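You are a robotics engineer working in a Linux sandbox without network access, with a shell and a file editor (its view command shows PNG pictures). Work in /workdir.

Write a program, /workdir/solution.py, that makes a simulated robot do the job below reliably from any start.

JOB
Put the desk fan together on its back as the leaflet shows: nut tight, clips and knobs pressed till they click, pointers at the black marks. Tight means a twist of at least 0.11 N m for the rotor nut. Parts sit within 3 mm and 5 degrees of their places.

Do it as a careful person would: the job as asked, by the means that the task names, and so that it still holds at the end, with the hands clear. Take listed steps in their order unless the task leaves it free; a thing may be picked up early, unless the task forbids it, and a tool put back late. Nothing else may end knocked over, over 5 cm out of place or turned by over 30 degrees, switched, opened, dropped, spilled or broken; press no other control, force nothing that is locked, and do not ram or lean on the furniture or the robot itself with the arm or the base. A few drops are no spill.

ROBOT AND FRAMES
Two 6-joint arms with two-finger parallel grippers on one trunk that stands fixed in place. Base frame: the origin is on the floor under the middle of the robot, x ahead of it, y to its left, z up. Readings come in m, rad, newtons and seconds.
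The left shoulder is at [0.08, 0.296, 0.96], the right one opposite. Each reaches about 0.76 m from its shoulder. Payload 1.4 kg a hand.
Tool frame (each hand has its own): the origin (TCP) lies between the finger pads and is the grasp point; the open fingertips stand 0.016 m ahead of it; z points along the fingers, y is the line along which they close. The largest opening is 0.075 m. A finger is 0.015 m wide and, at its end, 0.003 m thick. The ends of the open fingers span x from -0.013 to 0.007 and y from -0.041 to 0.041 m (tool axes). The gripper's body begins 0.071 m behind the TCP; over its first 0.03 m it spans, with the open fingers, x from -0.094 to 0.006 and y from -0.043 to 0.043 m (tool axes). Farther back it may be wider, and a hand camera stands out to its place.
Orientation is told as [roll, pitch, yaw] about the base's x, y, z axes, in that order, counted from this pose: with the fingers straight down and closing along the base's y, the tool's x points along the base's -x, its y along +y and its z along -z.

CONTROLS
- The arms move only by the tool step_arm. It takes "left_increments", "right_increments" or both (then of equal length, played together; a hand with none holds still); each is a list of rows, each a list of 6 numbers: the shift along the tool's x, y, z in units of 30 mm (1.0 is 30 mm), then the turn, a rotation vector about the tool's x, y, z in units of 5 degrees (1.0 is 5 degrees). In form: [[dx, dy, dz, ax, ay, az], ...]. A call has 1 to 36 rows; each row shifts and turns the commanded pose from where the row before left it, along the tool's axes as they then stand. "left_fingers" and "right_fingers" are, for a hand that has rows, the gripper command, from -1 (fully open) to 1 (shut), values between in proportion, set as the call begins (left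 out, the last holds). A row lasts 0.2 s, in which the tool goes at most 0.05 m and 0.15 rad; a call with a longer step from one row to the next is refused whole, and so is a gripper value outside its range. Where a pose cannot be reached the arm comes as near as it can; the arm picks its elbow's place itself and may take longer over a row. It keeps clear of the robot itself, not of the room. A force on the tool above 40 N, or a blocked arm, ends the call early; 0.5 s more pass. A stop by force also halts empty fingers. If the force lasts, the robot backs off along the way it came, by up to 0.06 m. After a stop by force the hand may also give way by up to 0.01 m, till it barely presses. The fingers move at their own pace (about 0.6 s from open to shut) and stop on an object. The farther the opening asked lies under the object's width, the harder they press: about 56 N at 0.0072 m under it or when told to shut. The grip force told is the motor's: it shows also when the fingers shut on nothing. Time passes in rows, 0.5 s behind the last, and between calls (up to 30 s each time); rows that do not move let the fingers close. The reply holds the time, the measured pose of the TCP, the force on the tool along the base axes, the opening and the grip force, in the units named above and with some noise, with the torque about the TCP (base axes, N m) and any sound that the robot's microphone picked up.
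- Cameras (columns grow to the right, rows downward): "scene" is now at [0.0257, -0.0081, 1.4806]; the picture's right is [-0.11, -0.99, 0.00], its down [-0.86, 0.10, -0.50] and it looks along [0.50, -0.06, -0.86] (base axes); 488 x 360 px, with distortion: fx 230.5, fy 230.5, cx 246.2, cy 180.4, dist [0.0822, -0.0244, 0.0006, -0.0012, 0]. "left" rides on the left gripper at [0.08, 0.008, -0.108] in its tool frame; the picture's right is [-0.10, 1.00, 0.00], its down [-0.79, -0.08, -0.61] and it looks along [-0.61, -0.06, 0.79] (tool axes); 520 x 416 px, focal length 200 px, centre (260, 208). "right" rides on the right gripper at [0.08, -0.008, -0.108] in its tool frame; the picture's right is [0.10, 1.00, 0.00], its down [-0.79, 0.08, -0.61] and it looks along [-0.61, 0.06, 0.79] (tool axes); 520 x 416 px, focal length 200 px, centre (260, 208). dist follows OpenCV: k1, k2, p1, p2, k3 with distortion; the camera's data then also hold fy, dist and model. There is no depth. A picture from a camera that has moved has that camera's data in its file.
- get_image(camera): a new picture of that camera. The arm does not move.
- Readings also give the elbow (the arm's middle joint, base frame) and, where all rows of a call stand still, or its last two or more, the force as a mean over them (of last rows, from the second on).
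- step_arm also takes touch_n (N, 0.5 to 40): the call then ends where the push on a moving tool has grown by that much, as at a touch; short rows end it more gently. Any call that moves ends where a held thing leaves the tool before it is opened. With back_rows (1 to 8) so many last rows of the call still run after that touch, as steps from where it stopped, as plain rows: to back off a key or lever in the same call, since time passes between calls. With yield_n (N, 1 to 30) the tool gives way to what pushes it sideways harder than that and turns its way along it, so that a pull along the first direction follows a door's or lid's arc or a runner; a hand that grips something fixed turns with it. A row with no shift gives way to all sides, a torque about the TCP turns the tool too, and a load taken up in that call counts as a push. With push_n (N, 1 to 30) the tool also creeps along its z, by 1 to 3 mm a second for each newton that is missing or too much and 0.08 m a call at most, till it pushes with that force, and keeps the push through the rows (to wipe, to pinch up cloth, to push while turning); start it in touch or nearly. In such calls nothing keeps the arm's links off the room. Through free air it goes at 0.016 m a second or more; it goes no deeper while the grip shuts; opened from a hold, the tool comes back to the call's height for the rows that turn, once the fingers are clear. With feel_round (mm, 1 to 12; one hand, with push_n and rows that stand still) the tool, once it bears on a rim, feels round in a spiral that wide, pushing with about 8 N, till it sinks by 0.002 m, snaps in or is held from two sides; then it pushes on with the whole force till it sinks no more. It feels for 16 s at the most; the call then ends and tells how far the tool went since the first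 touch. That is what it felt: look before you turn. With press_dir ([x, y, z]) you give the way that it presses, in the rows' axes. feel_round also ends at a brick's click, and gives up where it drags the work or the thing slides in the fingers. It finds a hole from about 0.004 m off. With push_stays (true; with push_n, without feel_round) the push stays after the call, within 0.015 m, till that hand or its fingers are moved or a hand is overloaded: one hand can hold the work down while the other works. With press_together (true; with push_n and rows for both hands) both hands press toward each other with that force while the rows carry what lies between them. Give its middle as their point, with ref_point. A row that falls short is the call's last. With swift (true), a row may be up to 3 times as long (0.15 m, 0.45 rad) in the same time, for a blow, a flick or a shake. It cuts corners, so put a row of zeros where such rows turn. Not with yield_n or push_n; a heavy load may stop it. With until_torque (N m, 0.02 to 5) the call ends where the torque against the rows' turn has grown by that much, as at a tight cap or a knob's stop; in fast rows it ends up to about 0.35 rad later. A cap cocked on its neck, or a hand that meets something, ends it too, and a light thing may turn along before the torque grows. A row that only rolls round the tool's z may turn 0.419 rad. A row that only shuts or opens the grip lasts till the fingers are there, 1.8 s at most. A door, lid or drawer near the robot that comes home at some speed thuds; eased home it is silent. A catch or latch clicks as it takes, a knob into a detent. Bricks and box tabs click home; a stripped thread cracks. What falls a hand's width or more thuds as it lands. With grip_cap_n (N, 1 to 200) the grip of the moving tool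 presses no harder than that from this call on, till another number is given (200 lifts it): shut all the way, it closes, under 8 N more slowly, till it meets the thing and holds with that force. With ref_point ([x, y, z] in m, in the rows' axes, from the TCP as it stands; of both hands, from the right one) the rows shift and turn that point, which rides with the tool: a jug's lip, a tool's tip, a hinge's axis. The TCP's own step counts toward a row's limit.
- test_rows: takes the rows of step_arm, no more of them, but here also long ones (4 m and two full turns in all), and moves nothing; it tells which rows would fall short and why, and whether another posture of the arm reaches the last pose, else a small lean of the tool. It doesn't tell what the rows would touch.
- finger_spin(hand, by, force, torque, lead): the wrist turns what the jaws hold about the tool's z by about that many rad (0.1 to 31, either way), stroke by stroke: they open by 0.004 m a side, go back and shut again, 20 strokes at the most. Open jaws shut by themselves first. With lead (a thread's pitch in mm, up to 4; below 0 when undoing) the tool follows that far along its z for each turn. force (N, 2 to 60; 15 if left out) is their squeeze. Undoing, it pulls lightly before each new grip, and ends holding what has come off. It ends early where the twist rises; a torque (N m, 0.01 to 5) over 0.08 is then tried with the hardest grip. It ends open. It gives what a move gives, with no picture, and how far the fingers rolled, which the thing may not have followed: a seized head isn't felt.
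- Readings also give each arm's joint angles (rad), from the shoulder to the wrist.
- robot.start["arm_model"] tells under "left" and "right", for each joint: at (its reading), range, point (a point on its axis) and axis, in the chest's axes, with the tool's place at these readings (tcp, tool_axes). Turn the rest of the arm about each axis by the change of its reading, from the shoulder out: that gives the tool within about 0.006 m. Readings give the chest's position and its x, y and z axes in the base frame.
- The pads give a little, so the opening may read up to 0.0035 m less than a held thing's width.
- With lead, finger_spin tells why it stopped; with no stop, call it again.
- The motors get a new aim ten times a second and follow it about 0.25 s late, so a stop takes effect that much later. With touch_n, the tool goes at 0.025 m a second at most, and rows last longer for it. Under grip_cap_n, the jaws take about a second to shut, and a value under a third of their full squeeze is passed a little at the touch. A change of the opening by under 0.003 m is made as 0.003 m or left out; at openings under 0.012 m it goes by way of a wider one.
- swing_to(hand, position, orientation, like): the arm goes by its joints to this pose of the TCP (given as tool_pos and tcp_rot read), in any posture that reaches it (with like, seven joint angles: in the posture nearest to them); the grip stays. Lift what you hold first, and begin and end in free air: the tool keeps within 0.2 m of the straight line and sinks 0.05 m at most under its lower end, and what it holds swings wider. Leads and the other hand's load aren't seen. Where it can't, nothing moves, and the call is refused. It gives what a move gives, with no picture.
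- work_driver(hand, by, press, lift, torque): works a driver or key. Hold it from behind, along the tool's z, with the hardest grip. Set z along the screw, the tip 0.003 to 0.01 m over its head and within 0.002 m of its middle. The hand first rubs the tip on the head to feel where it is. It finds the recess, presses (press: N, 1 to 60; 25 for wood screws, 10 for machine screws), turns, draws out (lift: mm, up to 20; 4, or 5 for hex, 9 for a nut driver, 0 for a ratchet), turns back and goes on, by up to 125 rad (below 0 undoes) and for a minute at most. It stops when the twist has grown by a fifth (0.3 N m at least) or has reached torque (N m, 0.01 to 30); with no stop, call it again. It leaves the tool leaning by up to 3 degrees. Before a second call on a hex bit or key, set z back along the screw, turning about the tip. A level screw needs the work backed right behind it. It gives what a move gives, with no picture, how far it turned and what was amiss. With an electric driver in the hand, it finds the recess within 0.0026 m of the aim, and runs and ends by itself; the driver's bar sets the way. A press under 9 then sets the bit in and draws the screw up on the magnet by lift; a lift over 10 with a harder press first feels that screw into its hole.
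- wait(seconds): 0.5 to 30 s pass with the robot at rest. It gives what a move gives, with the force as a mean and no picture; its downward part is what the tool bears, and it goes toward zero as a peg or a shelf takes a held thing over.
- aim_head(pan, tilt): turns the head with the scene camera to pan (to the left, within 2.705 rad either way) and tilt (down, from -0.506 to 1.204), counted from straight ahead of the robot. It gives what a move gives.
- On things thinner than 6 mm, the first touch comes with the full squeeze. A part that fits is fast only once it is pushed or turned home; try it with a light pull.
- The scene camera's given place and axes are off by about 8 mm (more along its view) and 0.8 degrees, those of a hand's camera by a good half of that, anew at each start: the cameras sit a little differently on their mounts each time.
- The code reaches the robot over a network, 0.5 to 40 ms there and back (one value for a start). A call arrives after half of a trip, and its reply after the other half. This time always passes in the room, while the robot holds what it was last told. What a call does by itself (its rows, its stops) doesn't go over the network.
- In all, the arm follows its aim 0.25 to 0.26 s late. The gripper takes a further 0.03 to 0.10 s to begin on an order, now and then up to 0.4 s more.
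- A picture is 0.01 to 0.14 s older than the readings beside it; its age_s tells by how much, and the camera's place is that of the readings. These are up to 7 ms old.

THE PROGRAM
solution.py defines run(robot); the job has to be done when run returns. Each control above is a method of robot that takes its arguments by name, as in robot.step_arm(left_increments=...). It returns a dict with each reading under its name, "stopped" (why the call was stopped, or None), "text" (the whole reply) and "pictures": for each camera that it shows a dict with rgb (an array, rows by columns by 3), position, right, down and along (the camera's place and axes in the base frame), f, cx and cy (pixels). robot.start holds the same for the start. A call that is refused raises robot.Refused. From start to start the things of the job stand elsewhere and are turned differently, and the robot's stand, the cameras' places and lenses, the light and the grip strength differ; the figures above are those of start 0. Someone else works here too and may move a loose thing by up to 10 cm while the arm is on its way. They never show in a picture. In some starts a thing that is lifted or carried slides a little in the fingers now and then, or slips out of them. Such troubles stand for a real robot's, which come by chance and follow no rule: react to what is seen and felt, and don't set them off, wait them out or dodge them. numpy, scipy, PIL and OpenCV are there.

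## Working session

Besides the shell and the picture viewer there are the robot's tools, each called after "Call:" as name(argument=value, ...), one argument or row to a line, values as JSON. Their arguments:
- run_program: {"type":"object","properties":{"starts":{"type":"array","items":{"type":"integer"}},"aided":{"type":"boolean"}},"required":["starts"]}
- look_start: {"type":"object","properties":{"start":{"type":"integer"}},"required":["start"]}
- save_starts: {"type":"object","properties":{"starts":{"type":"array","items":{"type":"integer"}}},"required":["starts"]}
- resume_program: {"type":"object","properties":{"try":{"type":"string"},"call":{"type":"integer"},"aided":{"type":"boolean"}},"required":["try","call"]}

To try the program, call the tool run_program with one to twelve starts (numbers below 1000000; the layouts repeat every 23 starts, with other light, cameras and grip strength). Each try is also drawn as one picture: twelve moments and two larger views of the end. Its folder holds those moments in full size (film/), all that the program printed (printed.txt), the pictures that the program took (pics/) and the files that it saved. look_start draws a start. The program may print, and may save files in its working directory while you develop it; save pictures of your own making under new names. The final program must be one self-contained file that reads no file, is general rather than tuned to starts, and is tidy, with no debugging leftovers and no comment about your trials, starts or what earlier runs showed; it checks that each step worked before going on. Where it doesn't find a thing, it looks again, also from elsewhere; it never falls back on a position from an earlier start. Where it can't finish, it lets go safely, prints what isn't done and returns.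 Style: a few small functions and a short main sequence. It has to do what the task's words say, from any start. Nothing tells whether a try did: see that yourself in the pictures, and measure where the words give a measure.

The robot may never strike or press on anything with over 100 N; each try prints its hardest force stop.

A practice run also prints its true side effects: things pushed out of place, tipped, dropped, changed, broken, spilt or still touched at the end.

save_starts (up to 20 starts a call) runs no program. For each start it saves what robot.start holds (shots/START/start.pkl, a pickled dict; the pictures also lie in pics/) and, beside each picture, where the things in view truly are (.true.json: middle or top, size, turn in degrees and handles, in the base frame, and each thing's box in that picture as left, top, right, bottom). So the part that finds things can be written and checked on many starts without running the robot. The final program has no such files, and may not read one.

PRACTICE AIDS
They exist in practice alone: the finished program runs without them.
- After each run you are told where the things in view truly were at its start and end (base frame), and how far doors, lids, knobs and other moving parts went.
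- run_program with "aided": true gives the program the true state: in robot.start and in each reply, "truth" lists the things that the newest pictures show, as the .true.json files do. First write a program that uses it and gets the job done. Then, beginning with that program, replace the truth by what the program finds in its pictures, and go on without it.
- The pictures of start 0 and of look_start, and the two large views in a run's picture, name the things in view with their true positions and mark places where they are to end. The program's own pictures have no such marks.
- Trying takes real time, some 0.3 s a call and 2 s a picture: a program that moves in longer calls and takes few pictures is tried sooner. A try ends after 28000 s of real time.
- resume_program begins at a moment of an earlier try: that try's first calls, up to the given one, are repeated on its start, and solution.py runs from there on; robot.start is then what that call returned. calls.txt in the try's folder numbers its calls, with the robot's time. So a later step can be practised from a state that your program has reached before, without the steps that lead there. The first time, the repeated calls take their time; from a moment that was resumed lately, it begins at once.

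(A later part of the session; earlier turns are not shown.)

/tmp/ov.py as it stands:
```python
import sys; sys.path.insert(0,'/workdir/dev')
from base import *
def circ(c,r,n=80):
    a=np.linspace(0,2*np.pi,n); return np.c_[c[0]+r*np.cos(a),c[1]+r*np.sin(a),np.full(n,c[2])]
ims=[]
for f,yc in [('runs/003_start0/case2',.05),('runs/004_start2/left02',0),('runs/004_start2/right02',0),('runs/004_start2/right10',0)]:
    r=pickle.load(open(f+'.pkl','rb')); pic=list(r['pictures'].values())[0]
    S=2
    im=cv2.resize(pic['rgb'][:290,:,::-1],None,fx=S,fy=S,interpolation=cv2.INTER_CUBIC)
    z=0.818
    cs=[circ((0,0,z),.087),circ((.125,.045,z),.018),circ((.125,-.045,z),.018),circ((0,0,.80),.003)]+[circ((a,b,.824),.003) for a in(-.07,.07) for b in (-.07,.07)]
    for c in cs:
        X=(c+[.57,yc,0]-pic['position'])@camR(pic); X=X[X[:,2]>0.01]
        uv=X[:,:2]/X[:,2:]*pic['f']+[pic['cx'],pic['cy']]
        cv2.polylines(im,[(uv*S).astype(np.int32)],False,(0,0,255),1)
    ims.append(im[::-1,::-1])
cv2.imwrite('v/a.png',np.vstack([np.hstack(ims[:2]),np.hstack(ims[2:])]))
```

```bash
cd /workdir && cat src/c_models.py
```

```text
# Each hand camera's nominal pose in its tool frame.
MOUNTS = {"left": pose(turn([-0.4966, -0.5478, 1.6014]), (0.08, 0.008, -0.108)),
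          "right": pose(turn([-0.5337, -0.4842, 1.4154]), (0.08, -0.008, -0.108))}

# A finger's outline as its camera sees it (tool axes, y from the pad), each from the tip on.
FINGER_BACK = np.array([[6.2, 1.9, 15], [6.2, 2.9, 11.6], [6.3, 3.9, 5.4], [6.4, 5, -1.4], [6.5, 6.4, -9.4], [6.6, 8.9, -17.4],
                        [6.7, 12, -24.4], [6.8, 15.2, -32.4], [6.9, 20.4, -45.4], [7.1, 24.7, -56.4]]) / 1000
FINGER_FRONT = np.array([[3.2, 0.2, 15], [-1.8, 0.1, 14.6], [-6.8, 0, 11], [-12.7, 0, 3.4], [-22, 0, -6.7], [-30.4, 0.8, -15.3],
                         [-40.3, 1.5, -27.5]]) / 1000
TIP = 0.016

# The case's frame lies on the fan's axis at the height of its back, with x toward the knobs.
CASE_TOP = 0.068
WELL = 0.083
CASE_BOX = np.array([[0.15, 0.1], [-0.1, 0.1], [-0.1, -0.1], [0.15, -0.1]])
PINS = [(0.07, -0.07), (0.07, 0.07), (-0.07, -0.07), (-0.07, 0.07)]
SHAFTS = [(0.1225, 0.045), (0.1225, -0.045)]


def finger_edges(gap):
    found = []
    for side in (1, -1):
        for curve, out in ((FINGER_BACK, side), (FINGER_FRONT, -side)):
            curve = (curve + [0, gap / 2, 0]) * [1, side, 1]
            along = np.diff(curve, axis=0)
            for t in (1 / 6, 1 / 2, 5 / 6):
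                found.append(edges(curve[:-1] + t * along, [0, out, 0], -LIGHT, along / norm(along, axis=1, keepdims=True)))
        found.append(edges([[0.0052, side * (gap / 2 + 0.001), TIP]] * 6, UP, -LIGHT, [0, 1, 0]))
    return np.vstack(found)


def hide_gripper(view, mount, gap):
    finger = np.vstack([[-0.05, 0.002, -0.04], FINGER_FRONT[::-1], [0.0052, 0.001, TIP], FINGER_BACK, [0.007, 0.031, -0.066]])
    for side in (1, -1):
        view.hide(apply(inv(mount), (finger + [0, gap / 2, 0]) * [1, side, 1]))
    view.hide(apply(inv(mount), [[0.006, 0.07, -0.059], [0.006, -0.07, -0.059], [0.05, -0.07, -0.105], [0.05, 0.07, -0.105]]))
    view.free = cv2.erode(view.free, np.ones((3, 3)))


def case_rim(count=24, corner=0.017):
    centres = CASE_BOX - corner * np.sign(CASE_BOX)
    points, angles = [], []
    for i in range(4):
        for t in (np.arange(4) + 0.5) / 4:
            points.append(centres[i])
            angles.append(i + t)
        for t in (np.arange(count) + 0.5) / count:
            points.append(centres[i] * (1 - t) + centres[(i + 1) % 4] * t)
            angles.append(i + 1)
    angles = np.array(angles) * np.pi / 2
    outward = np.c_[np.cos(angles), np.sin(angles), 0 * angles]
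    return np.c_[points, 0 * angles] + corner * outward, outward


CASE_RIM = case_rim()
CASE_HULL = np.vstack([CASE_RIM[0], CASE_RIM[0] + CASE_TOP * UP])


def case_edges(eye, pegs=PINS + SHAFTS):
    """The case's outline, its dark seat, the rings round the knobs and the pegs that are still bare."""
    top = CASE_TOP
    found = [silhouette(*CASE_RIM, [(0, 0.0017), (0, top - 0.0013), (0.0004, top - 0.0004), (0.0013, top)], eye, MINT),
             edges(*circle((0, 0, top), 0.0876, 120), -0.7 * MINT - 0.3 * LIGHT),
             edges(*circle((*SHAFTS[0], top), 0.01775, 28), [-0.3, -0.4, 0.3], line=True),
             edges(*circle((*SHAFTS[1], top), 0.01775, 28), -0.7 * MINT, line=True)]
    return np.vstack(found + [cylinder(peg, 0.0027, top, top + 0.0074, eye, -MINT, 8, 2) for peg in pegs])


def mintness(view):
    u, v, y = chroma(view.image)
    return ((np.minimum(-u, -v) - 0.02) / 0.07).clip(0, 1) * (y > np.log(35))


def seek_case(view, guess, spread):
    """A rough pose of the case in the camera's frame: the sampled pose whose outline best frames the mint colour."""
    mint = (2 * mintness(view) - 1) * view.free
    E = case_edges(inv(guess)[:3, 3])[:232:2]
    n = normals(view, apply(guess, E[:, :3]), E[:, 3:6] @ guess[:3, :3].T, E[:, 6:9] @ guess[:3, :3].T)[2] * np.sign(E[:, 10:11])
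    chance = np.random.default_rng(0)
    mean, scatter = np.zeros(6), spread
    for blur in (5, 5, 4, 4, 3, 3, 2, 2, 1.5, 1.5):
        soft = cv2.GaussianBlur(mint, (0, 0), blur)
        x = chance.multivariate_normal(mean, scatter, 400)
        X = apply(guess, E[:, :3] @ Rotation.from_rotvec(-x[:, 3:]).as_matrix() + x[:, None, :3])
        pixel = view.project(X)
        score = (lookup(soft, pixel - n * blur) - lookup(soft, pixel + n * blur)).clip(0).sum(1)
        best = x[np.argsort(0.5 * (x @ inv(spread) * x).sum(1) - score)[:25]]
        scatter = 0.7 * (best - mean).T @ (best - mean) / 25 + 0.15 * scatter
        mean = best.mean(0)
    return guess @ nudge(mean)


# A part's frame lies on its axis at its underside. The fingers take it by a round body of that radius and
# height, with their tips at grip. It looks alike after a turn by period (0: after any).
Kind = namedtuple("Kind", "name radius height grip extent period")
Part = namedtuple("Part", "kind pose")
ROTOR = Kind("rotor", 0.0176, 0.023, 0.0125, 0.076, 2 * np.pi / 5)
NUT = Kind("nut", 0.0137, 0.012, 0.003, 0.014, 0)
GRILLE = Kind("grille", 0.02, 0.0175, 0.007, 0.087, 2 * np.pi / 24)
CLIP = Kind("clip", 0.0154, 0.010, 0.0025, 0.0155, 0)
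BLUE_KNOB = Kind("blue knob", 0.0137, 0.014, 0.0035, 0.014, 2 * np.pi)
ORANGE_KNOB = Kind("orange knob", 0.0137, 0.014, 0.0035, 0.014, 2 * np.pi)
KNOBS = (BLUE_KNOB, ORANGE_KNOB)
NUT_SEAT = shift(0.046 * UP)
NUT_GRIP = shift(0.0485 * UP)
BLADE = np.array([[21.7, -8.7, 5.6], [41.3, -15.6, 3.8], [60.3, -22.4, 2.5], [70.1, -18.5, 3.2], [74.3, -7.3, 5.9],
                  [74.4, 4.3, 8.4], [67.9, 11.3, 10], [60.3, 13.3, 10.3], [42.3, 11, 9.6], [21.9, 8.6, 9]]) / 1000


def part_edges(kind, eye, lit=True):
    """A part's outline. The near rim of its top shows only where it is lit from above, not in the hand's shade."""
    top = (0, 0, kind.height)
    rim, outward = circle(top, kind.radius, 40)
    near = outward[:, :2] @ eye[:2] > kind.radius
    bevel = 0.002 if kind.extent < 0.02 else 0.001
    found = [silhouette(rim[~near], outward[~near], [(0, 0), (bevel, bevel)], eye, ANY)]
    if lit:
        found.append(edges(rim[near], outward[near], LIGHT))
    if kind is ROTOR:
        found.append(edges(*circle(top, 0.0036, 12), -LIGHT))
        for k in range(5):
            blade = BLADE @ turn(UP * k * kind.period).T
            along = np.diff(blade, axis=0)
            tangent = along / norm(along, axis=1, keepdims=True)
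            found += [edges(blade[:-1] + t * along, np.cross(tangent, UP), BLUE, tangent) for t in (0.25, 0.75)]
    elif kind is GRILLE:
        found.append(edges(*circle((0, 0, 0.0043), 0.0864, 60), LIGHT))
        found.append(edges(*circle((0, 0, 0.0048), 0.0787, 48), -LIGHT))
        points, outward = (a @ turn(UP * kind.period / 2) for a in circle((0, 0, 0.0043), 0.066, 24))
        found.append(edges(points, np.cross(UP, outward), LIGHT, outward, line=True))
    else:
        found.append(edges(rim[near] - top, outward[near], ANY))
        found.append(cylinder((0, 0), kind.radius, 0.002, kind.height - 0.002, eye, ANY, 1, 3)[1:])
    return np.vstack(found)


def hull(kind):
    if kind.extent < 0.02:
        return np.vstack([circle((0, 0, z), kind.extent + 0.001, 12)[0] for z in (0, kind.height)])
    return np.vstack([circle((0, 0, 0.004), kind.extent + 0.002, 24)[0], circle((0, 0, kind.height), kind.radius, 12)[0]])


def top_colours(view, kind, T, share=0.7, n=90):
    """Colours round a ring on the part's top, and where they are in view."""
    pixel = view.project(apply(T, circle((0, 0, kind.height), share * kind.radius, n)[0]))
    return lookup(view.image, pixel), lookup(view.free, pixel) > 0.99


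def has_colour(kind, colour):
    """Whether colours (logarithms of red, green and blue) suit the kind."""
    red, green, blue = np.moveaxis(colour, -1, 0)
    if kind in (ROTOR, BLUE_KNOB):
        return blue - red > 0.4
    if kind is ORANGE_KNOB:
        return red - green > 0.35
    return (np.abs(red - green) < 0.13) & (np.abs(blue - green + 0.03) < 0.16)


def looks_like(view, kind, T):
    colours, seen = top_colours(view, kind, T)
    if seen.mean() < 0.4:
        return False
    colours = np.log(colours[seen].clip(1))
    even = np.subtract(*np.percentile(colours[:, 1], [75, 25])) < 0.15
    return even and has_colour(kind, np.median(colours, axis=0))


def stands_out(view, kind, T):
    """Whether a grey or white part is darker or lighter than what it lies on."""
    top, seen = top_colours(view, kind, T)
    around, free = top_colours(view, kind, T, 1.6)
    ratio = np.median(top[seen, 2]) / np.median(around[free, 2]) if free.any() else 1.0
    return ratio < 0.97 if kind is CLIP else ratio > 1.03 if kind in (NUT, GRILLE) else True


def pointer_turn(view, kind, T):
    """How far a knob's white pointer is turned from the x axis of its frame T, or None if it can't be seen."""
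    rings = [top_colours(view, kind, T @ shift(0.002 * UP), share) for share in (0.5, 0.6, 0.7, 0.8)]
    white = sum(colours.min(1) * seen for colours, seen in rings)
    white = (white - np.median(white)).clip(0)
    if white.max() < 80:
        return None
    peak = white.argmax() + np.arange(-7, 8)
    weight = (white[peak % 90] - 0.3 * white.max()).clip(0)
    return (peak + 0.5) @ weight / weight.sum() * 2 * np.pi / 90


def rim_score(image, free, radius):
    """How much of a circle of that radius (in cells) shows round each cell."""
    dx, dy = np.gradient(image, axis=(0, 1))
    xx, xy, yy = (dx * dx).sum(2), (dx * dy).sum(2), (dy * dy).sum(2)
    score = np.zeros(free.shape)
    for c, s, _ in circle(0, 1, 24)[1]:
        across = np.sqrt((c * c * xx + 2 * c * s * xy + s * s * yy).clip(0))
        rim = (across - np.sqrt((xx + yy - across ** 2).clip(0))).clip(0, 0.06) * free / (24 * 0.06)
        score += np.roll(rim, (-round(c * radius), -round(s * radius)), (0, 1))
    rough = cv2.medianBlur((np.sqrt(xx + yy) * 500).clip(0, 255).astype(np.uint8), 11) / 500
    return cv2.GaussianBlur(score - 3 * rough, (0, 0), 0.7)


def spots(view, kind, level):
    """Places where the view shows the kind's colour and shape, the clearest first."""
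    step, height, y = 0.002, 0.007 if kind is ROTOR else kind.height, view.pose[1, 3]
    places = np.dstack(np.broadcast_arrays(*np.ogrid[0.3:0.8:step, y - 0.35:y + 0.35:step], level + height))
    pixel = view.pixels(places)
    image = cv2.GaussianBlur(np.log(lookup(view.image, pixel).clip(15)), (0, 0), 0.7)
    free = cv2.erode(lookup(view.free, pixel), np.ones((3, 3))) > 0.99
    if kind is ROTOR:
        score = cv2.GaussianBlur(1.0 * free * has_colour(kind, image), (0, 0), 0.035 / step)
    else:
        score = rim_score(image, free, kind.radius / step) * free * has_colour(kind, cv2.blur(image, (9, 9)))
    peaks = (score > 0.22) & (score == cv2.dilate(score, np.ones((11, 11))))
    return places[peaks][np.argsort(-score[peaks])] - UP * height


def fit_part(view, kind, guess, spread, reaches=(4, 3, 2, 2), starts=(np.eye(4),), lit=True):
    """Fit a part near a guess (camera's frame), from each of the starts. Spread is that of shift and tilt."""
    spread = np.r_[spread, 0.1 if kind in (ROTOR, GRILLE) else 0.001]
    fits = [Fit(view, guess @ upright((0, 0, 0), yaw_of(start)), lambda eye: part_edges(kind, eye, lit), spread, reaches, guess @ start)
            for start in starts]
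    fit = max(fits, key=lambda fit: fit.count)
    fit.good = fit.share > 0.5 and fit.count > 16
    if kind in KNOBS and fit.good:
        yaw = pointer_turn(view, kind, fit.pose)
        fit.good = yaw is not None
        fit.pose = fit.pose @ upright((0, 0, 0), yaw or 0.0)
    return fit


def fit_lying(view, kind, place, height_spread=0.004):
    """Fit a part that lies about there, turned any way, and perhaps tilted on an edge."""
    guess = inv(view.pose) @ shift(place)
    if kind in (ROTOR, GRILLE):
        starts = [upright((0, 0, 0), yaw) for yaw in np.arange(0, kind.period, 0.13)]
        return fit_part(view, kind, guess, [0.006, 0.006, height_spread, 0.05, 0.05], (8, 6, 4, 3, 2), starts)
    level = fit_part(view, kind, guess, [0.006, 0.006, height_spread, 0.02, 0.02])
    if level.good and level.share > 0.8:
        return level
    top = shift(kind.height * UP)
    starts = [top @ pose(turn(0.38 * axis)) @ inv(top) for axis in circle(0, 1, 8)[1]]
    tilted = fit_part(view, kind, guess, [0.008, 0.008, height_spread, 0.4, 0.4], (3, 2, 2), starts)
    leans = (view.pose @ tilted.pose)[2, 2] < np.cos(0.2)
    return tilted if tilted.good and leans and tilted.share > level.share * level.good + 0.08 else level


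def find_parts(view, kind, level):
    """Poses of all parts of a kind that lie in the view at about that level, the surest first."""
    found = []
    for place in spots(view, kind, level)[:6]:
        fit = fit_lying(view, kind, place)
        if fit.good and fit.share > 0.62 and looks_like(view, kind, fit.pose) and stands_out(view, kind, fit.pose):
            found.append((fit.share, view.pose @ fit.pose))
    return [T for _, T in sorted(found, key=lambda pair: -pair[0])]
```

```bash
cd /workdir && cat src/d_arm.py src/e_bench.py
```

```text
JOINTS = [0, 1, 3, 4, 5, 6]
FRICTION = np.array([0.0025, 0.012, 0.008, 0.008, 0.005, 0.005])
STIFFNESS = np.array([80.0, 80.0, 80.0, 10.0, 10.0, 10.0])


class Trouble(Exception):
    """A step went wrong."""


class Arm:
    def __init__(self, robot, side):
        model = robot.start["arm_model"][side]
        self.robot, self.side = robot, side
        self.at = np.array(model["at"])[JOINTS]
        self.points = np.array(model["point"])[JOINTS] + robot.start["chest position"]
        self.axes = np.array(model["axis"])[JOINTS]
        self.axes /= norm(self.axes, axis=1, keepdims=True)
        self.tool = pose(turn(angle(np.array(model["tool_axes"]).T)), np.add(model["tcp"], robot.start["chest position"]))
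        self.low, self.high = (np.array(model["range"])[JOINTS] + [0.05, -0.05]).T
        self.low[2] = 0.42
        self.offset = np.array([0.0, 0.012, -0.015, 0.015, 0.0, 0.0])
        self.play, self.bend = np.zeros((2, 6))
        self.kind, self.held = None, None
        self.mount, self.gains = MOUNTS[side], None
        self.read(robot.start)
        self.command = self.q.copy()

    def fk(self, q, jacobian=False):
        T, axes, points = np.eye(4), [], []
        for axis, point, a in zip(self.axes, self.points, q - self.at):
            axes.append(T[:3, :3] @ axis)
            points.append(apply(T, point))
            R = turn(axis * a)
            T = T @ pose(R, point - R @ point)
        T = T @ self.tool
        if jacobian:
            return T, np.c_[np.cross(axes, T[:3, 3] - np.array(points)), axes].T
        return T

    def ik(self, T, q):
        """Joint angles of the tool pose T near q, or None."""
        for _ in range(14):
            now, J = self.fk(q, True)
            error = gap_to(now, T)
            if norm(error) < 1e-5:
                return q
            step = np.linalg.solve(J.T @ J + 1e-5 * np.eye(6), J.T @ error)
            q = q + step / max(1, np.abs(step).max() / 0.4)
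            q[2] = max(q[2], 0.3)
        return None

    def solve(self, T, margin=0.0):
        """Joint readings at which the tool truly has pose T, or None if out of range."""
        bearing = self.bearing(T[:3, 3])
        spin = wrap(np.arctan2(-T[0, 1], T[1, 1]) - bearing)
        q = self.ik(T, np.array([bearing * self.axes[0, 2], 0.8, 0, 1.1, 1.57, spin * self.axes[5, 2].round()]) + [0, 0, 1, 0, 0, 0])
        if q is None:
            return None
        q = q - self.offset - self.play
        return q if np.all(q > self.low + margin) and np.all(q < self.high - margin) else None

    def bearing(self, p):
        return np.arctan2(p[1] - self.points[0, 1], p[0] - self.points[0, 0])

    def read(self, reply):
        side = self.side
        self.reply = reply
        told = pose(Rotation.from_euler("xyz", reply[side + "_tcp_rot"]).as_matrix() @ DOWN, reply[side + "_tool_pos"])
        self.locate(told, np.array(reply[side + "_joint angles"])[JOINTS])
        self.gap = reply[side + "_finger_gap"]
        self.force = np.array(reply[side + "_force"])
        self.moment = np.array(reply[side + "_moment"])

    def locate(self, told, q):
        """Refine rounded joint readings by the tool's told pose."""
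        now, J = self.fk(q, True)
        weight = np.repeat([1e4, 2e3], 3)
        self.q = q + np.linalg.lstsq(np.vstack([J * weight[:, None], 200 * np.eye(6)]), np.r_[gap_to(now, told) * weight, np.zeros(6)], rcond=None)[0]

    @property
    def pose(self):
        return self.fk(self.q + self.offset + self.play)

    def swing(self, q):
        """Command joint angles outright. This also makes the command known again after a call that ended early."""
        T = self.fk(q)
        orientation = Rotation.from_matrix(T[:3, :3] @ DOWN).as_euler("xyz")
        self.read(self.robot.swing_to(hand=self.side, position=T[:3, 3].tolist(), orientation=orientation.tolist(), like=np.insert(q, 2, 0).tolist()))
        self.command, self.bend = q, np.zeros(6)

    def follow(self, path, opening=None, **options):
        """Command a list of joint angles, a row each. Returns what the robot told."""
        poses = [self.fk(q) for q in [self.command] + list(path)]
        rows = [(twist(inv(a) @ b) / np.repeat([0.03, np.radians(5)], 3)).tolist() for a, b in zip(poses, poses[1:])]
        if opening is not None:
            options[self.side + "_fingers"] = float(np.clip(1 - opening / 0.0375, -1, 1))
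        self.command = np.array(path[-1])
        for i in range(0, len(rows), 36):
            reply = self.robot.step_arm(**{self.side + "_increments": rows[i:i + 36]}, **options)
            self.read(reply)
            if reply["stopped"] or "push_n" in options:
                self.swing(self.q)
                break
        return reply

    def grip(self, opening, **options):
        return self.follow([self.command], opening, **options)

    def line(self, goal, pace):
        """Joint readings along a straight line to the goal's, or by the joints where that leaves the range."""
        start = self.fk(self.q)
        span = gap_to(start, self.fk(goal))
        count = int(max(norm(span[:3]), np.abs(goal - self.q).max() / 3.2, norm(span[3:]) / 3.2) / pace) + 1
        path = [self.q]
        for t in np.arange(1, count + 1) / count:
            q = self.ik(moved(start, span * t), path[-1])
            if q is None or np.any(q < self.low - 0.04) or np.any(q > self.high + 0.04):
                break
            path.append(q)
        return path[1:] if np.abs(path[-1] - goal).max() < 0.01 and len(path) > 1 else np.linspace(self.q, goal, 2 * count + 1)[1:]

    def lead(self, path, push=0.0, **options):
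        """Follow a path of readings with each joint's command ahead by its friction, pushing down with that force."""
        ahead, commands = np.clip(self.command - self.q - self.bend, -1.3 * FRICTION, 1.3 * FRICTION), []
        least, most = np.minimum(ahead, -FRICTION), np.maximum(ahead, FRICTION)
        for before, q in zip([self.q] + list(path), path):
            ahead = np.clip(ahead + 6 * (q - before), least, most)
            self.bend = -push * self.fk(q, True)[1][2] / STIFFNESS
            commands.append(q + ahead + self.bend)
        return self.follow(commands, **options)

    def press(self, force, rows=3):
        """Push straight down with that force. The soft joints are commanded to where they then give way to."""
        self.bend = -force * self.fk(self.q, True)[1][2] / STIFFNESS
        return self.follow(np.linspace(self.command, self.q + self.bend, rows + 1)[1:])

    def aim(self, T):
        q = self.solve(T)
        if q is None:
            raise Trouble(f"the {self.side} hand can't reach {T[:3, 3].round(3)}")
        return q

    def move(self, T, pace=0.025, **options):
        return self.lead(self.line(self.aim(T), pace), **options)

    def rise(self, height, **options):
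        """Go straight up to that height, and back toward the shoulder where the reach asks for it."""
        T = shift(max(height - self.pose[2, 3], 0) * UP) @ self.pose
        back = -turn(self.bearing(T[:3, 3]) * UP)[:, 0]
        poses = [shift(back * distance) @ T for distance in np.arange(0, 0.05, 0.005)]
        self.move(next((T for T in poses if self.solve(T) is not None), T), **options)

    def strain(self, T):
        """How near the pose brings the joints to their limits."""
        q = self.solve(T, 0.03)
        return np.inf if q is None else np.exp(-np.minimum(q - self.low, self.high - q) / 0.12).sum()


OFFSET_SPREAD = np.array([0.02, 0.03, 0.03, 0.035, 0.035, 0.05])
PLAY = np.array([0.003, 0.002, 0.002, 0.003, 0.003, 0.003])


def lever(frame, point):
    """Maps a shift and turn about the point (base axes) to a twist of the frame in its own axes."""
    R = frame[:3, :3].T
    return np.block([[R, R @ np.cross(frame[:3, 3] - point, np.eye(3))], [0 * R, R]])


class Bench:
    """Both arms and what is known of the work. One Kalman filter holds the joints' offsets and the case's pose."""

    def __init__(self, robot):
        self.robot = robot
        self.arms = self.left, self.right = Arm(robot, "left"), Arm(robot, "right")
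        self.case = None
        self.spread = np.diag(np.r_[OFFSET_SPREAD, OFFSET_SPREAD, 0.02, 0.02, 0.015, 0.05] ** 2)
        self.pegs = PINS + SHAFTS
        self.loose, self.fitted = [], []

    def loosen(self, distance, yaw):
        """Allow for the case having slid."""
        self.spread[12:, 12:] += np.diag([distance, distance, 0, yaw]) ** 2

    def look(self, arm):
        """A view from the hand's camera, placed by the case where that shows in it."""
        picture = self.robot.get_image(camera=arm.side)["pictures"][arm.side]
        if arm.gains is None:
            arm.gains = white_balance(picture["rgb"].astype(np.float32))
        view = View(picture, arm.gains)
        arm.locate(view.pose @ inv(MOUNTS[arm.side]), arm.q)
        arm.play = np.zeros(6)
        view.pose = arm.pose @ arm.mount
        hide_gripper(view, arm.mount, arm.gap)
        clear = view
        for kind, T in self.fitted:
            clear = clear.without(apply(self.case @ T, hull(kind))) if kind.extent < 0.02 and T[2, 3] > 0.06 else clear
        if arm.kind:
            clear = clear.without(apply(arm.pose @ arm.held, hull(arm.kind)))
        view.sighted = self.sight(arm, clear)
        view.pose = arm.pose @ arm.mount
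        keep(self, arm, view)  #dev
        return view

    def calibrate(self, arm):
        """Find the camera's true place on the hand from the outline of the fingers."""
        view = View(self.robot.get_image(camera=arm.side)["pictures"][arm.side])
        view.image = np.minimum(view.image, 0.55 * np.percentile(view.image[100:250], 75))
        E = finger_edges(arm.gap)
        fit = Fit(view, inv(MOUNTS[arm.side]), lambda eye: E, [0.005] * 3 + [0.007] * 3, (20, 14, 8, 4, 2))
        if fit.share > 0.65:
            arm.mount = inv(fit.pose)
        return fit.share > 0.65

    def case_model(self, eye):
        return case_edges(eye, self.pegs)

    def sight(self, arm, view):
        """Fit the case in the view and update the filter. The arm's pose then holds relative to the case."""
        tool, J = arm.fk(arm.q + arm.offset, True)
        by_joints = -lever(self.case, tool[:3, 3]) @ J
        first = 6 * self.arms.index(arm)
        H = np.zeros((6, 16))
        H[:, first:first + 6] = by_joints
        H[[0, 1, 2, 5], [12, 13, 14, 15]] = 1
        S = H @ self.spread @ H.T + by_joints * PLAY ** 2 @ by_joints.T + np.diag([0.0007] * 3 + [0.001] * 3) ** 2
        guess = inv(view.pose) @ self.case
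        fit = Fit(view, guess, self.case_model, S, (8, 5, 3, 2))
        if fit.share < 0.75:
            other = Fit(view, guess, self.case_model, S, (8, 5, 3, 2), seek_case(view, guess, S))
            fit = other if other.count > fit.count else fit
        self.last = fit  #dev
        if fit.share < 0.55 or fit.count < 40:
            return False
        gain = self.spread @ H.T @ inv(S)
        change = gain @ twist(inv(guess) @ fit.pose)
        self.spread = self.spread - gain @ (S - inv(inv(S) + fit.information)) @ gain.T
        self.left.offset = self.left.offset + change[:6]
        self.right.offset = self.right.offset + change[6:12]
        self.case = self.case @ upright(change[12:15], change[15])
        arm.play = np.linalg.lstsq(J, gap_to(arm.pose, self.case @ inv(arm.mount @ fit.pose)), rcond=None)[0]
        return True

    def find_case(self):
        """Find the case with the head's camera, as a mint patch with the right outline."""
        picture = self.robot.get_image(camera="scene")["pictures"]["scene"]
        view = View(picture, white_balance(picture["rgb"].astype(np.float32)))
        patches = cv2.findContours((mintness(view) > 0.5).astype(np.uint8), cv2.RETR_EXTERNAL, cv2.CHAIN_APPROX_NONE)[0]
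        fits = []
        for patch in sorted(patches, key=cv2.contourArea)[-2:]:
            m = cv2.moments(cv2.convexHull(patch))
            ray = np.r_[(np.array([m["m10"], m["m01"]]) / (m["m00"] + 1e-6) - view.centre) / view.focal, 1]
            middle = apply(view.pose, ray * view.focal[0] * np.sqrt(0.047 / (m["m00"] + 1)))
            for yaw in np.arange(12) * np.pi / 6:
                guess = inv(view.pose) @ upright(middle, yaw) @ shift([-0.025, 0, -0.04])
                depth = np.r_[guess[:3, :3].T @ ray * 0.04, 0, 0, 0]
                S = np.diag([0.01, 0.01, 0.01, 0.015, 0.015, 0.15]) ** 2 + np.outer(depth, depth)
                fits.append(Fit(view, guess, self.case_model, S * 4, (5, 3, 2, 2), seek_case(view, guess, S)))
        fit = max(fits, key=lambda fit: fit.count)
        self.last = fit  #dev
        if fit.share < 0.5:
            return False
        found = view.pose @ fit.pose
        self.case = upright(found[:3, 3], yaw_of(found))
        return True
```

```bash
cd /workdir && cat src/f_plan.py src/g_hands.py; cat dev/log.py
```

```text
GRIP_POINT = np.array([0.0, 0.0, 0.009])
TRAVEL = 0.135


def grip_pose(kind, heading, tilt):
    """The tool's pose when it holds a part that stands at the origin."""
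    R = attitude(heading, tilt)
    return pose(R, np.r_[-(R @ GRIP_POINT)[:2], kind.grip - (R @ [0.006, 0, TIP])[2]])


def opening_for(kind):
    return 2 * kind.radius + 0.014


def hand_points(gap):
    """Points that outline the fingers, the gripper's body and its camera, in the tool's frame."""
    front = np.interp(-FINGER_BACK[:, 2], -FINGER_FRONT[:, 2], FINGER_FRONT[:, 0])
    finger = np.vstack([np.c_[FINGER_BACK[:, 0] * (1 - t) + front * t, FINGER_BACK[:, 1:]] for t in (0, 0.5, 1)]) + [0, gap / 2, 0]
    body = [[x, 0.043, -0.071] for x in (-0.094, -0.044, 0.006)]
    camera = [[0.08 + x, 0.03, -0.108 + z] for x in (-0.02, 0.02) for z in (-0.02, 0.02)]
    half = np.vstack([finger, body, camera])
    return np.vstack([half, half * [1, -1, 1]])


def clearance(bench, points, ignore=None):
    """How far each point is from the case and the loose parts."""
    local = apply(inv(bench.case), points)
    side = norm((np.abs(local[:, :2] - [0.025, 0]) - [0.108, 0.083]).clip(0), axis=1) - 0.017
    distance = np.maximum(np.maximum(side, WELL - norm(local[:, :2], axis=1)), local[:, 2] - CASE_TOP)
    for part in bench.loose:
        if part is not ignore:
            offset = points - part.pose[:3, 3]
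            distance = np.minimum(distance, np.maximum(norm(offset[:, :2], axis=1) - part.kind.extent, offset[:, 2] - part.kind.height))
    return distance


def aloft(bench, T):
    """The pose T raised to the height at which the hand travels."""
    return shift((bench.case[2, 3] + TRAVEL - T[2, 3]) * UP) @ T


def awkwardness(bench, arm, T, gap, ignore=None):
    """A cost of working at the tool pose T: tight room, joints near their limits, and a turned wrist."""
    room = clearance(bench, apply(T, hand_points(gap)), ignore)
    strain = arm.strain(T) if room.min() > -0.002 else np.inf
    if strain < np.inf:
        strain = max(strain, arm.strain(aloft(bench, T)))
    swerve = wrap(np.arctan2(-T[0, 1], T[1, 1]) - arm.bearing(T[:3, 3]))
    return strain + 0.3 * swerve ** 2 + 3 * (1 - min(room.min() / 0.008, 1)) ** 2


def seatings(kind, seat):
    """All poses in which the part is right on its seat."""
    return [seat @ upright((0, 0, 0), yaw) for yaw in np.arange(0, 6.28, kind.period or np.pi / 12)]


def plan_place(bench, arm, kind, held, seat):
    """The cost and the pose of the best way to bring a held part to its seat."""
    options = [(awkwardness(bench, arm, T @ inv(held), opening_for(kind)), T) for T in seatings(kind, seat)
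               if abs(wrap(np.arctan2(*((T @ inv(held))[:2, 1] * [-1, 1])) - arm.bearing(T[:3, 3]))) < 1.5]
    return min(options, key=lambda option: option[0], default=(np.inf, None))


def plan_pick(bench, arm, part, seat, tilts=np.arange(0, 42, 4)):
    """The cost and the best tool pose for taking a part so that it can go on to its seat."""
    kind, options = part.kind, []
    base = part.pose @ upright((0, 0, 0), -yaw_of(part.pose))
    for tilt in np.radians(tilts):
        tools = [base @ grip_pose(kind, arm.bearing(base[:3, 3]) + swerve, tilt) for swerve in np.radians(np.arange(-36, 37, 12))]
        costs = [awkwardness(bench, arm, T, opening_for(kind), part) + 4 * tilt ** 2 for T in tools]
        for i in np.argsort(costs)[:1 if kind.period < 0.5 else 7]:
            if costs[i] < min([np.inf] + [cost for cost, _ in options]):
                options.append((costs[i] + plan_place(bench, arm, kind, inv(tools[i]) @ part.pose, seat)[0], tools[i]))
    return min(options, key=lambda option: option[0], default=(np.inf, None))


def plan_drag(bench, path):
    """The arm and the grip on the case's wall that carry it farthest along a path of poses, and how many steps that is."""
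    options = []
    for arm in bench.arms:
        for side, across, tilt in product((1, 2, 3), (1, -1), (0.1, 0.25, 0.4, 0.52)):
            grip = upright((0, 0, 0), side * np.pi / 2) @ pose(attitude(across * np.pi / 2, tilt), (0.0915, 0, CASE_TOP - 0.006))
            strains = list(takewhile(np.isfinite, (arm.strain(T @ grip) for T in path)))
            while strains and np.isinf(arm.strain(aloft(bench, path[len(strains) - 1] @ grip))):
                strains.pop()
            if strains and arm.strain(aloft(bench, path[0] @ grip)) < np.inf:
                options.append((len(strains) - max(strains) - tilt, arm, grip, len(strains)))
    if not options:
        raise Trouble("the case is out of reach")
    return max(options, key=lambda option: option[0])[1:]


def plan_strokes(bench):
    """The arm and the tool poses (nut's frame) of the longest clockwise stroke round the nut."""
    options = []
    for arm, tilt in product(bench.arms, np.radians([10, 17, 24, 31])):
        middle = arm.bearing(bench.case[:3, 3]) - yaw_of(bench.case)
        sides = [[grip_pose(NUT, middle + way * swerve, tilt) for swerve in np.arange(0.06, 1.6, 0.12)] for way in (1, -1)]
        before, after = (list(takewhile(lambda T: arm.strain(bench.case @ NUT_GRIP @ T) < 0.8, side)) for side in sides)
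        options.append((len(before + after) - 8 * tilt, arm, before[::-1] + after))
    return max(options, key=lambda option: option[0])[1:]


def over(bench, arm, x, y, z, heading, tilt):
    """A tool pose given for the left arm, mirrored for the right, with z above the board."""
    side = 1 if arm is bench.left else -1
    return pose(attitude(side * np.radians(heading), np.radians(tilt)), (x, side * y, bench.case[2, 3] + z))


def park(bench, arm):
    arm.rise(bench.case[2, 3] + TRAVEL)
    arm.move(over(bench, arm, 0.33, 0.36, 0.25, 0, 10), 0.035)


def note_parts(bench, view, kinds):
    """Add what the view shows of these kinds to the loose parts."""
    view = view.without(apply(bench.case, CASE_HULL))
    for kind in kinds:
        clear = view
        for other in bench.loose:
            if other.kind.extent > 0.02 and other.kind is not kind:
                clear = clear.without(apply(other.pose, hull(other.kind)))
        for T in find_parts(clear, kind, bench.case[2, 3]):
            bench.loose = [part for part in bench.loose if norm((part.pose - T)[:2, 3]) > 0.02] + [Part(kind, T)]


def drag_case(bench, goal):
    """Slide the case over the board by its wall."""
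    for _ in range(5):
        span = gap_to(bench.case, goal)
        if norm(span[:2]) < 0.008 and abs(span[5]) < 0.08:
            return
        count = int(max(norm(span[:2]) / 0.015, abs(span[5]) / 0.09)) + 1
        path = [moved(bench.case, span * t / count) for t in range(count + 1)]
        arm, grip, count = plan_drag(bench, path)
        say("drag", arm.side, count, len(path), mm(twist(grip)))  #dev
        for other in bench.arms:
            if other is not arm:
                park(bench, other)
        arm.move(aloft(bench, bench.case @ grip), opening=0.044)
        bench.look(arm)
        arm.move(shift(0.04 * UP) @ bench.case @ grip)
        bench.look(arm)
        arm.move(bench.case @ grip, 0.012)
        arm.grip(0)
        say(" grip", arm.gap, mm(gap_to(bench.case @ grip, arm.pose)))  #dev
        if not 0.012 < arm.gap < 0.024:
            bench.loosen(0.01, 0.05)
        else:
            goals = [arm.aim(T @ grip) for T in path[1:count]]
            arm.lead(np.vstack([np.linspace(a, b, 3)[1:] for a, b in zip([arm.q] + goals, goals)]))
            for _ in range(2):
                arm.follow([arm.command + np.clip(goals[-1] - arm.q, -0.04, 0.04)])
            arm.press(0)
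            found = arm.pose @ inv(grip)
            bench.case = upright(np.r_[found[:2, 3], bench.case[2, 3]], yaw_of(found))
            bench.loosen(0.006, 0.06)
        arm.grip(0.044)
        arm.rise(bench.case[2, 3] + TRAVEL)
        bench.look(arm)
        say(" case", mm(twist(bench.case)), mm(gap_to(goal, bench.case)))  #dev


def refit(view, part, spread):
    fit = fit_part(view, part.kind, inv(view.pose) @ part.pose, spread, (8, 5, 3, 2, 2))
    show(view, fit)  #dev
    say("  refit", fit.good, fit.count, round(fit.share, 2), mm(gap_to(part.pose, view.pose @ fit.pose)))  #dev
    return Part(part.kind, view.pose @ fit.pose) if fit.good else None


def pick(bench, arm, part, seat):
    """Take a loose part. Returns whether the hand then holds it."""
    kind = part.kind
    cost, tool = plan_pick(bench, arm, part, seat)
    say("pick", kind.name, cost, mm(twist(inv(pose(DOWN)) @ tool)))  #dev
    grip = inv(part.pose) @ tool
    arm.move(aloft(bench, tool), opening=opening_for(kind))
    bench.loose = [other for other in bench.loose if other is not part]
    for height in (0.035, 0.0):
        part = refit(bench.look(arm), part, [0.004, 0.004, 0.001, 0.005, 0.005])
        if part is None:
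            return False
        arm.move(shift(height * UP) @ part.pose @ grip, 0.015 if height else 0.008)
    arm.grip(0)
    arm.kind, arm.held = kind, inv(arm.pose) @ part.pose
    arm.held[1, 3] = 0
    say("  gap", arm.gap, arm.force, mm(gap_to(inv(grip), arm.held)))  #dev
    arm.rise(bench.case[2, 3] + TRAVEL)
    return holds(arm)


def holds(arm):
    return -0.0045 < arm.gap - 2 * arm.kind.radius < 0.003


def hover(bench, arm, seat, heights):
    """Bring the held part to each of the heights above its seat (case frame), looking before each step."""
    for height in heights:
        view = bench.look(arm)
        fit = fit_part(view, arm.kind, inv(arm.mount) @ arm.held, [0.001, 0.001, 0.0005, 0.005, 0.005], lit=False)
        say("  hover", view.sighted, bench.last.count, round(bench.last.share, 2), fit.good, fit.count, round(fit.share, 2), mm(gap_to(arm.held, arm.mount @ fit.pose)),  #dev
            "off", mm(gap_to(seat, inv(bench.case) @ view.pose @ fit.pose)))  #dev
        show(view, fit, bench.last)  #dev
        if fit.good:
            arm.held = arm.mount @ fit.pose
        if height is not None:
            arm.move(bench.case @ shift(height * UP) @ seat @ inv(arm.held), 0.012)


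def release(bench, arm):
    arm.press(0)
    arm.grip(opening_for(arm.kind))
    arm.kind = None
    arm.move(shift(0.03 * UP) @ arm.pose, 0.01)
    arm.rise(bench.case[2, 3] + TRAVEL)


def lower(bench, arm, T):
    """Set the held part down lightly on the pose T (case frame), and look."""
    arm.move(bench.case @ shift(0.012 * UP) @ T @ inv(arm.held), 0.012)
    arm.move(bench.case @ shift(0.0005 * UP) @ T @ inv(arm.held), 0.004)
    say("  landed", mm(gap_to(T, inv(bench.case) @ arm.pose @ arm.held)), arm.force)  #dev
    arm.lead([arm.q] * 2, 3)
    view = bench.look(arm)
    say("  lowered", view.sighted, mm(gap_to(T, inv(bench.case) @ arm.pose @ arm.held)), arm.force)  #dev
    return view


def gauge(bench, arm, rest):
    """Stand the held part on the peg beside its hole. At that known height the camera tells just how it lies in the hand."""
    view = lower(bench, arm, shift(0.007 * (rest @ inv(arm.held))[:3, 1]) @ rest)
    eye, part = inv(bench.case) @ view.pose, inv(bench.case) @ arm.pose @ arm.held
    ray = part[:3, 3] - eye[:3, 3]
    guess = shift(ray * (rest[2, 3] - part[2, 3]) / ray[2]) @ part
    fit = fit_part(view, arm.kind, inv(eye) @ guess, [0.002, 0.002, 0.00005, 0.005, 0.005], lit=False)
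    show(view, fit, bench.last)  #dev
    say("  gauge", fit.good, fit.count, round(fit.share, 2), mm(gap_to(part, eye @ fit.pose)), mm(gap_to(rest, eye @ fit.pose)))  #dev
    if fit.good:
        arm.held = arm.mount @ fit.pose
    arm.move(shift(0.012 * UP) @ arm.pose, 0.012)
import pickle,base64,zlib
_out=open('dbg.txt','w')
np.set_printoptions(linewidth=200,suppress=True,precision=4)
def say(*a): print(_N[0],*a,file=_out,flush=True)
def mm(x): return np.r_[np.asarray(x)[:3]*1000,np.degrees(np.asarray(x)[3:])].round(1)
def AT(x,y,z,h,t): return pose(attitude(np.radians(h),np.radians(t)),(x,y,z))
_N=[0]; _T=[None]
class Logged:
    def __init__(s,robot):
        s._r=robot; s.start=robot.start; s.Refused=robot.Refused; s._f=open('log.pkl','wb')
        pickle.dump(('start',{},robot.start,None),s._f)
    def __getattr__(s,name):
        f=getattr(s._r,name)
        def g(*a,**k):
            r=f(*a,**k); _N[0]+=1
            pickle.dump((name,k,r,None),s._f); s._f.flush()
            if r.get('truth'): _T[0]=r['truth']
            if r.get('stopped'): say('STOPPED',r['stopped'])
            snd=[l for l in r['text'].split('\n') if 'sound' in l or 'click' in l or 'thud' in l or 'crack' in l]
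            if snd: say('SOUND',snd)
            return r
        return g
def true(name):
    c=[x for x in _T[0] or [] if 'case' in x['name']]
    W=upright(np.r_[c[0]['centre'][:2],0.748],np.radians(c[0]['yaw']+90))@shift([-0.025,0,0]) if c else np.eye(4)
    for x in _T[0] or []:
        if name in x['name'] and 'centre' in x: say('   TRUE',x['name'],x['centre'],'yaw',x['yaw'],'tilt',x.get('tilt'),x.get('foot_top_z'),'rel',(apply(inv(W),x['centre'])*1000).round(1))
def _plain(x):
    if isinstance(x,Kind): return ('KIND',x.name)
    if isinstance(x,Part): return ('PART',x.kind.name,x.pose)
    if isinstance(x,list): return [_plain(y) for y in x]
    return x
def _rich(x):
    K={k.name:k for k in (ROTOR,NUT,GRILLE,CLIP)+KNOBS}
    if isinstance(x,tuple) and isinstance(x[0],str): return K[x[1]] if x[0]=='KIND' else Part(K[x[1]],x[2])
    if isinstance(x,list): return [_rich(y) for y in x]
    return x
def checkpoint(b):
    st=[{k:_plain(v) for k,v in o.__dict__.items() if k not in('robot','arms','left','right','last','reply')} for o in (b,b.left,b.right)]
    open('ck_%d.pkl'%_N[0],'wb').write(pickle.dumps((_N[0],st))); say('CHECKPOINT')
def restore(robot):
    _N[0],st=pickle.loads(base64.b64decode(STATE))
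    b=Bench.__new__(Bench); b.arms=b.left,b.right=Arm.__new__(Arm),Arm.__new__(Arm)
    for o,d in zip((b,b.left,b.right),st):
        o.__dict__.update({k:_rich(v) for k,v in d.items()}); o.robot=robot; o.__dict__.setdefault('bend',np.zeros(6))
    return b
def show(view,*fits):
    S=3; im=cv2.resize((view.image*(0.75+0.25*view.free[...,None])).clip(0,255).astype(np.uint8)[:,:,::-1],None,fx=S,fy=S,interpolation=cv2.INTER_CUBIC)
    for fit in fits:
        X=apply(fit.pose,fit.edges[:,:3])
        for i,p in enumerate(view.project(X)):
            if X[i,2]>0.02 and np.abs(p).max()<2000:
                x,y=np.round((p+0.5)*S-0.5).astype(int).tolist()
                cv2.rectangle(im,(x,y),(x+1,y+1),(0,0,255) if fit.hit[i] else (0,255,255),-1)
    cv2.imwrite('ov_%03d.jpg'%_N[0],im[::-1,::-1],[1,92])
_lk=open('looks.pkl','wb')
def keep(b,arm,view):
    d=dict(view.__dict__); d['image']=view.image.astype(np.float16); d['free']=view.free.astype(np.uint8)
    pickle.dump(dict(n=_N[0],view=d,case=b.case,tool=arm.pose,held=arm.held,kind=arm.kind and arm.kind.name,gap=arm.gap,mount=arm.mount,truth=_T[0],side=arm.side),_lk); _lk.flush()
```

```bash
cd /workdir && cat dev/e8.py dev/e12.py dev/e13.py; cat dev/env.py dev/ov.py
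```

```text
def run(robot):
    robot=Logged(robot); b=Bench(robot); L,R=b.arms
    robot.aim_head(pan=0,tilt=0.85)
    L.swing(L.aim(AT(0.33,0.36,1.0,0,10))); R.swing(R.aim(AT(0.33,-0.36,1.0,0,10)))
    say(b.find_case(),mm(twist(b.case)))
    for A,kinds in ((R,(GRILLE,CLIP)),(L,(ROTOR,NUT,CLIP)+KNOBS)):
        for i,p in enumerate([(0.44,0.28,0.24,0,15),(0.48,0.12,0.23,-35,15),(0.52,0.27,0.16,0,20)]):
            A.move(over(b,A,*p),0.035)
            if i==0: say('cal',b.calibrate(A))
            v=b.look(A); note_parts(b,v,kinds); say(v.sighted,mm(twist(b.case)))
        if A is R: park(b,A)
    for p in b.loose: say(p.kind.name,mm(twist(p.pose)))
    checkpoint(b)
    drag_case(b,upright(b.case[:3,3]+[-0.085,0.01,0]))
    true('case'); checkpoint(b)
    seat=shift([0,0,0.022])@upright((0,0,0),-np.pi/2)
    part=[p for p in b.loose if p.kind is ROTOR][0]
    say(pick(b,L,part,b.case@seat)); true('rotor')
    cost,T=plan_place(b,L,ROTOR,L.held,b.case@seat); seat=inv(b.case)@T
    L.move(aloft(b,T@inv(L.held)))
    hover(b,L,seat,[0.055,0.037,None]); true('fan rotor'); true('case')
    checkpoint(b)
def run(robot):
    robot=Logged(robot); b=restore(robot); L,R=b.arms
    rest=shift([0,0,0.055])@upright((0,0,0),yaw_of(inv(b.case)@L.pose@L.held))
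    def rep(t): say(t,mm(gap_to(b.case@rest,L.pose@L.held)),L.force,L.moment,L.gap); true('nut')
    gauge(b,L,rest); true('nut')
    aim=np.zeros(3)
    for i in range(8):
        lower(b,L,shift(aim)@rest); true('nut')
        miss=gap_to(rest,inv(b.case)@L.pose@L.held)[:3]
        if miss[2]<-0.001: break
        aim[:2]-=0.5*miss[:2]
    checkpoint(b)
    for k in range(4):
        P=L.pose@L.held; axis=shift(P[:3,3]); 
        path=[L.solve(axis@upright((0,0,0),-a)@inv(axis)@L.pose) for a in np.radians([4,8,12,16])]
        if any(q is None for q in path): break
        L.lead(path,4); rep('turn')
    hover(b,L,rest,[None]); true('nut'); true('fan rotor'); true('case')
    checkpoint(b)
def run(robot):
    robot=Logged(robot); b=restore(robot); L,R=b.arms
    L.press(0); L.grip(opening_for(NUT)); L.kind=None
    A,S=plan_strokes(b); say(A.side,len(S),np.degrees(np.arccos(-S[0][2,2]))); assert A is L
    home=b.case@NUT_GRIP
    A.move(shift(0.02*UP)@A.pose); stops=0
    for k in range(20):
        A.move(shift(0.016*UP)@home@S[len(S)//2]); A.move(shift(0.016*UP)@home@S[0]); b.loosen(0.004,0.08); v=b.look(A); true('nut'); true('case')
        off=b.case[:3,3]+NUT_GRIP[:3,3]-home[:3,3]
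        A.move(shift(off)@home@S[0],0.006); e=gap_to(shift(off)@home@S[0],A.pose)
        A.grip(0); A.press(14)
        r=A.lead([A.aim(shift(off*(1-i/len(S)))@home@T) for i,T in enumerate(S)][1:],14,until_torque=0.16)
        say(k,v.sighted,mm(e),A.gap,A.force,A.moment,mm(gap_to(home@S[-1],A.pose)))
        stops+=bool(r['stopped'])
        if stops==2: break
        A.press(0); A.grip(opening_for(NUT)); A.move(shift(0.016*UP)@A.pose)
    b.loosen(0.004,0.08); b.look(A); true('nut'); true('case'); true('fan rotor')
    checkpoint(b)
    A.press(20); q0=A.q.copy(); T0=A.pose
    for tau in (0.2,0.3,0.4,0.5,0.7,1.0):
        c=q0+A.fk(q0,True)[1].T@np.array([0,0,-20,0,0,-tau])/STIFFNESS
        A.follow([c,c,c]); b.look(A); say(tau,A.force,A.moment,mm(gap_to(T0,A.pose))); true('nut'); true('case')
import sys,glob,pickle,time,json,os
sys.path.insert(0,'/workdir/dev')
from rd import load
for _f in sorted(glob.glob('/workdir/src/*.py')): exec(compile(open(_f).read(),_f,'exec'))
np.set_printoptions(linewidth=200,suppress=True,precision=4)
def draw(view,T,E,S=2,im=None,hit=None,col=(0,0,255)):
    if im is None: im=cv2.resize((view.image*(0.6+0.4*view.free[...,None])).clip(0,255).astype(np.uint8)[:,:,::-1],None,fx=S,fy=S,interpolation=cv2.INTER_CUBIC)
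    X=apply(T,E[:,:3])
    for i,p in enumerate(view.project(X)):
        if X[i,2]>0.02 and np.abs(p).max()<2000:
            x,y=np.round((p+0.5)*S-0.5).astype(int).tolist()
            cv2.rectangle(im,(x,y),(x+(S>2),y+(S>2)),col if hit is None or hit[i] else (0,255,255),-1)
    return im
def grid(ims,cols,out='/workdir/v/a.png'):
    H=max(i.shape[0] for i in ims);W=max(i.shape[1] for i in ims)
    ims=[cv2.copyMakeBorder(np.ascontiguousarray(i),0,H-i.shape[0],0,W-i.shape[1],0) for i in ims]
    while len(ims)%cols: ims.append(np.zeros_like(ims[0]))
    cv2.imwrite(out,np.vstack([np.hstack(ims[i:i+cols]) for i in range(0,len(ims),cols)]))
def mm(x): return np.r_[np.asarray(x)[:3]*1000,np.degrees(np.asarray(x)[3:])].round(1)
def truth(s):
    T={}
    for f in glob.glob(f'/workdir/shots/{s}/pics/*.true.json'):
        t=json.load(open(f))
        for x in (t if isinstance(t,list) else t['things']):
            if 'centre' in x: T[(x['name'],tuple(x['centre']))]=x
    return list(T.values())
def views():
    for n,d,th,W in pickle.load(open('/tmp/views.pkl','rb')):
        v=View.__new__(View); v.__dict__=d; yield n,v,th,W
def say(*a): pass
def show(*a): pass
def keep(*a): pass
KINDS={k.name:k for k in (ROTOR,NUT,GRILLE,CLIP)+KNOBS}
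def looks(run):
    for d in load(glob.glob('/workdir/runs/%s*/looks.pkl'%run)[0] if '/' not in run else run+'/looks.pkl'):
        v=View.__new__(View); v.__dict__=d['view']; v.image=v.image.astype(np.float32); v.free=v.free.astype(np.float32); d['view']=v; yield d
import sys,cv2,numpy as np,glob
# usage: ov.py cols scale x0,y0,x1,y1 run n1 n2 ...
cols,sc=int(sys.argv[1]),float(sys.argv[2]); a,b,c,d=map(int,sys.argv[3].split(','))
run=sorted(glob.glob('/workdir/runs/%s*'%sys.argv[4].replace('last','')))[-1]; ims=[]
for n in sys.argv[5:]:
    im=cv2.resize(cv2.imread(run+'/ov_%03d.jpg'%int(n))[b:d,a:c],None,fx=sc,fy=sc,interpolation=cv2.INTER_AREA); cv2.putText(im,n,(3,14),0,0.5,(0,255,255),1); ims.append(im)
while len(ims)%cols: ims.append(ims[0]*0)
cv2.imwrite('/workdir/v/a.png',np.vstack([np.hstack(ims[i:i+cols]) for i in range(0,len(ims),cols)]))
```

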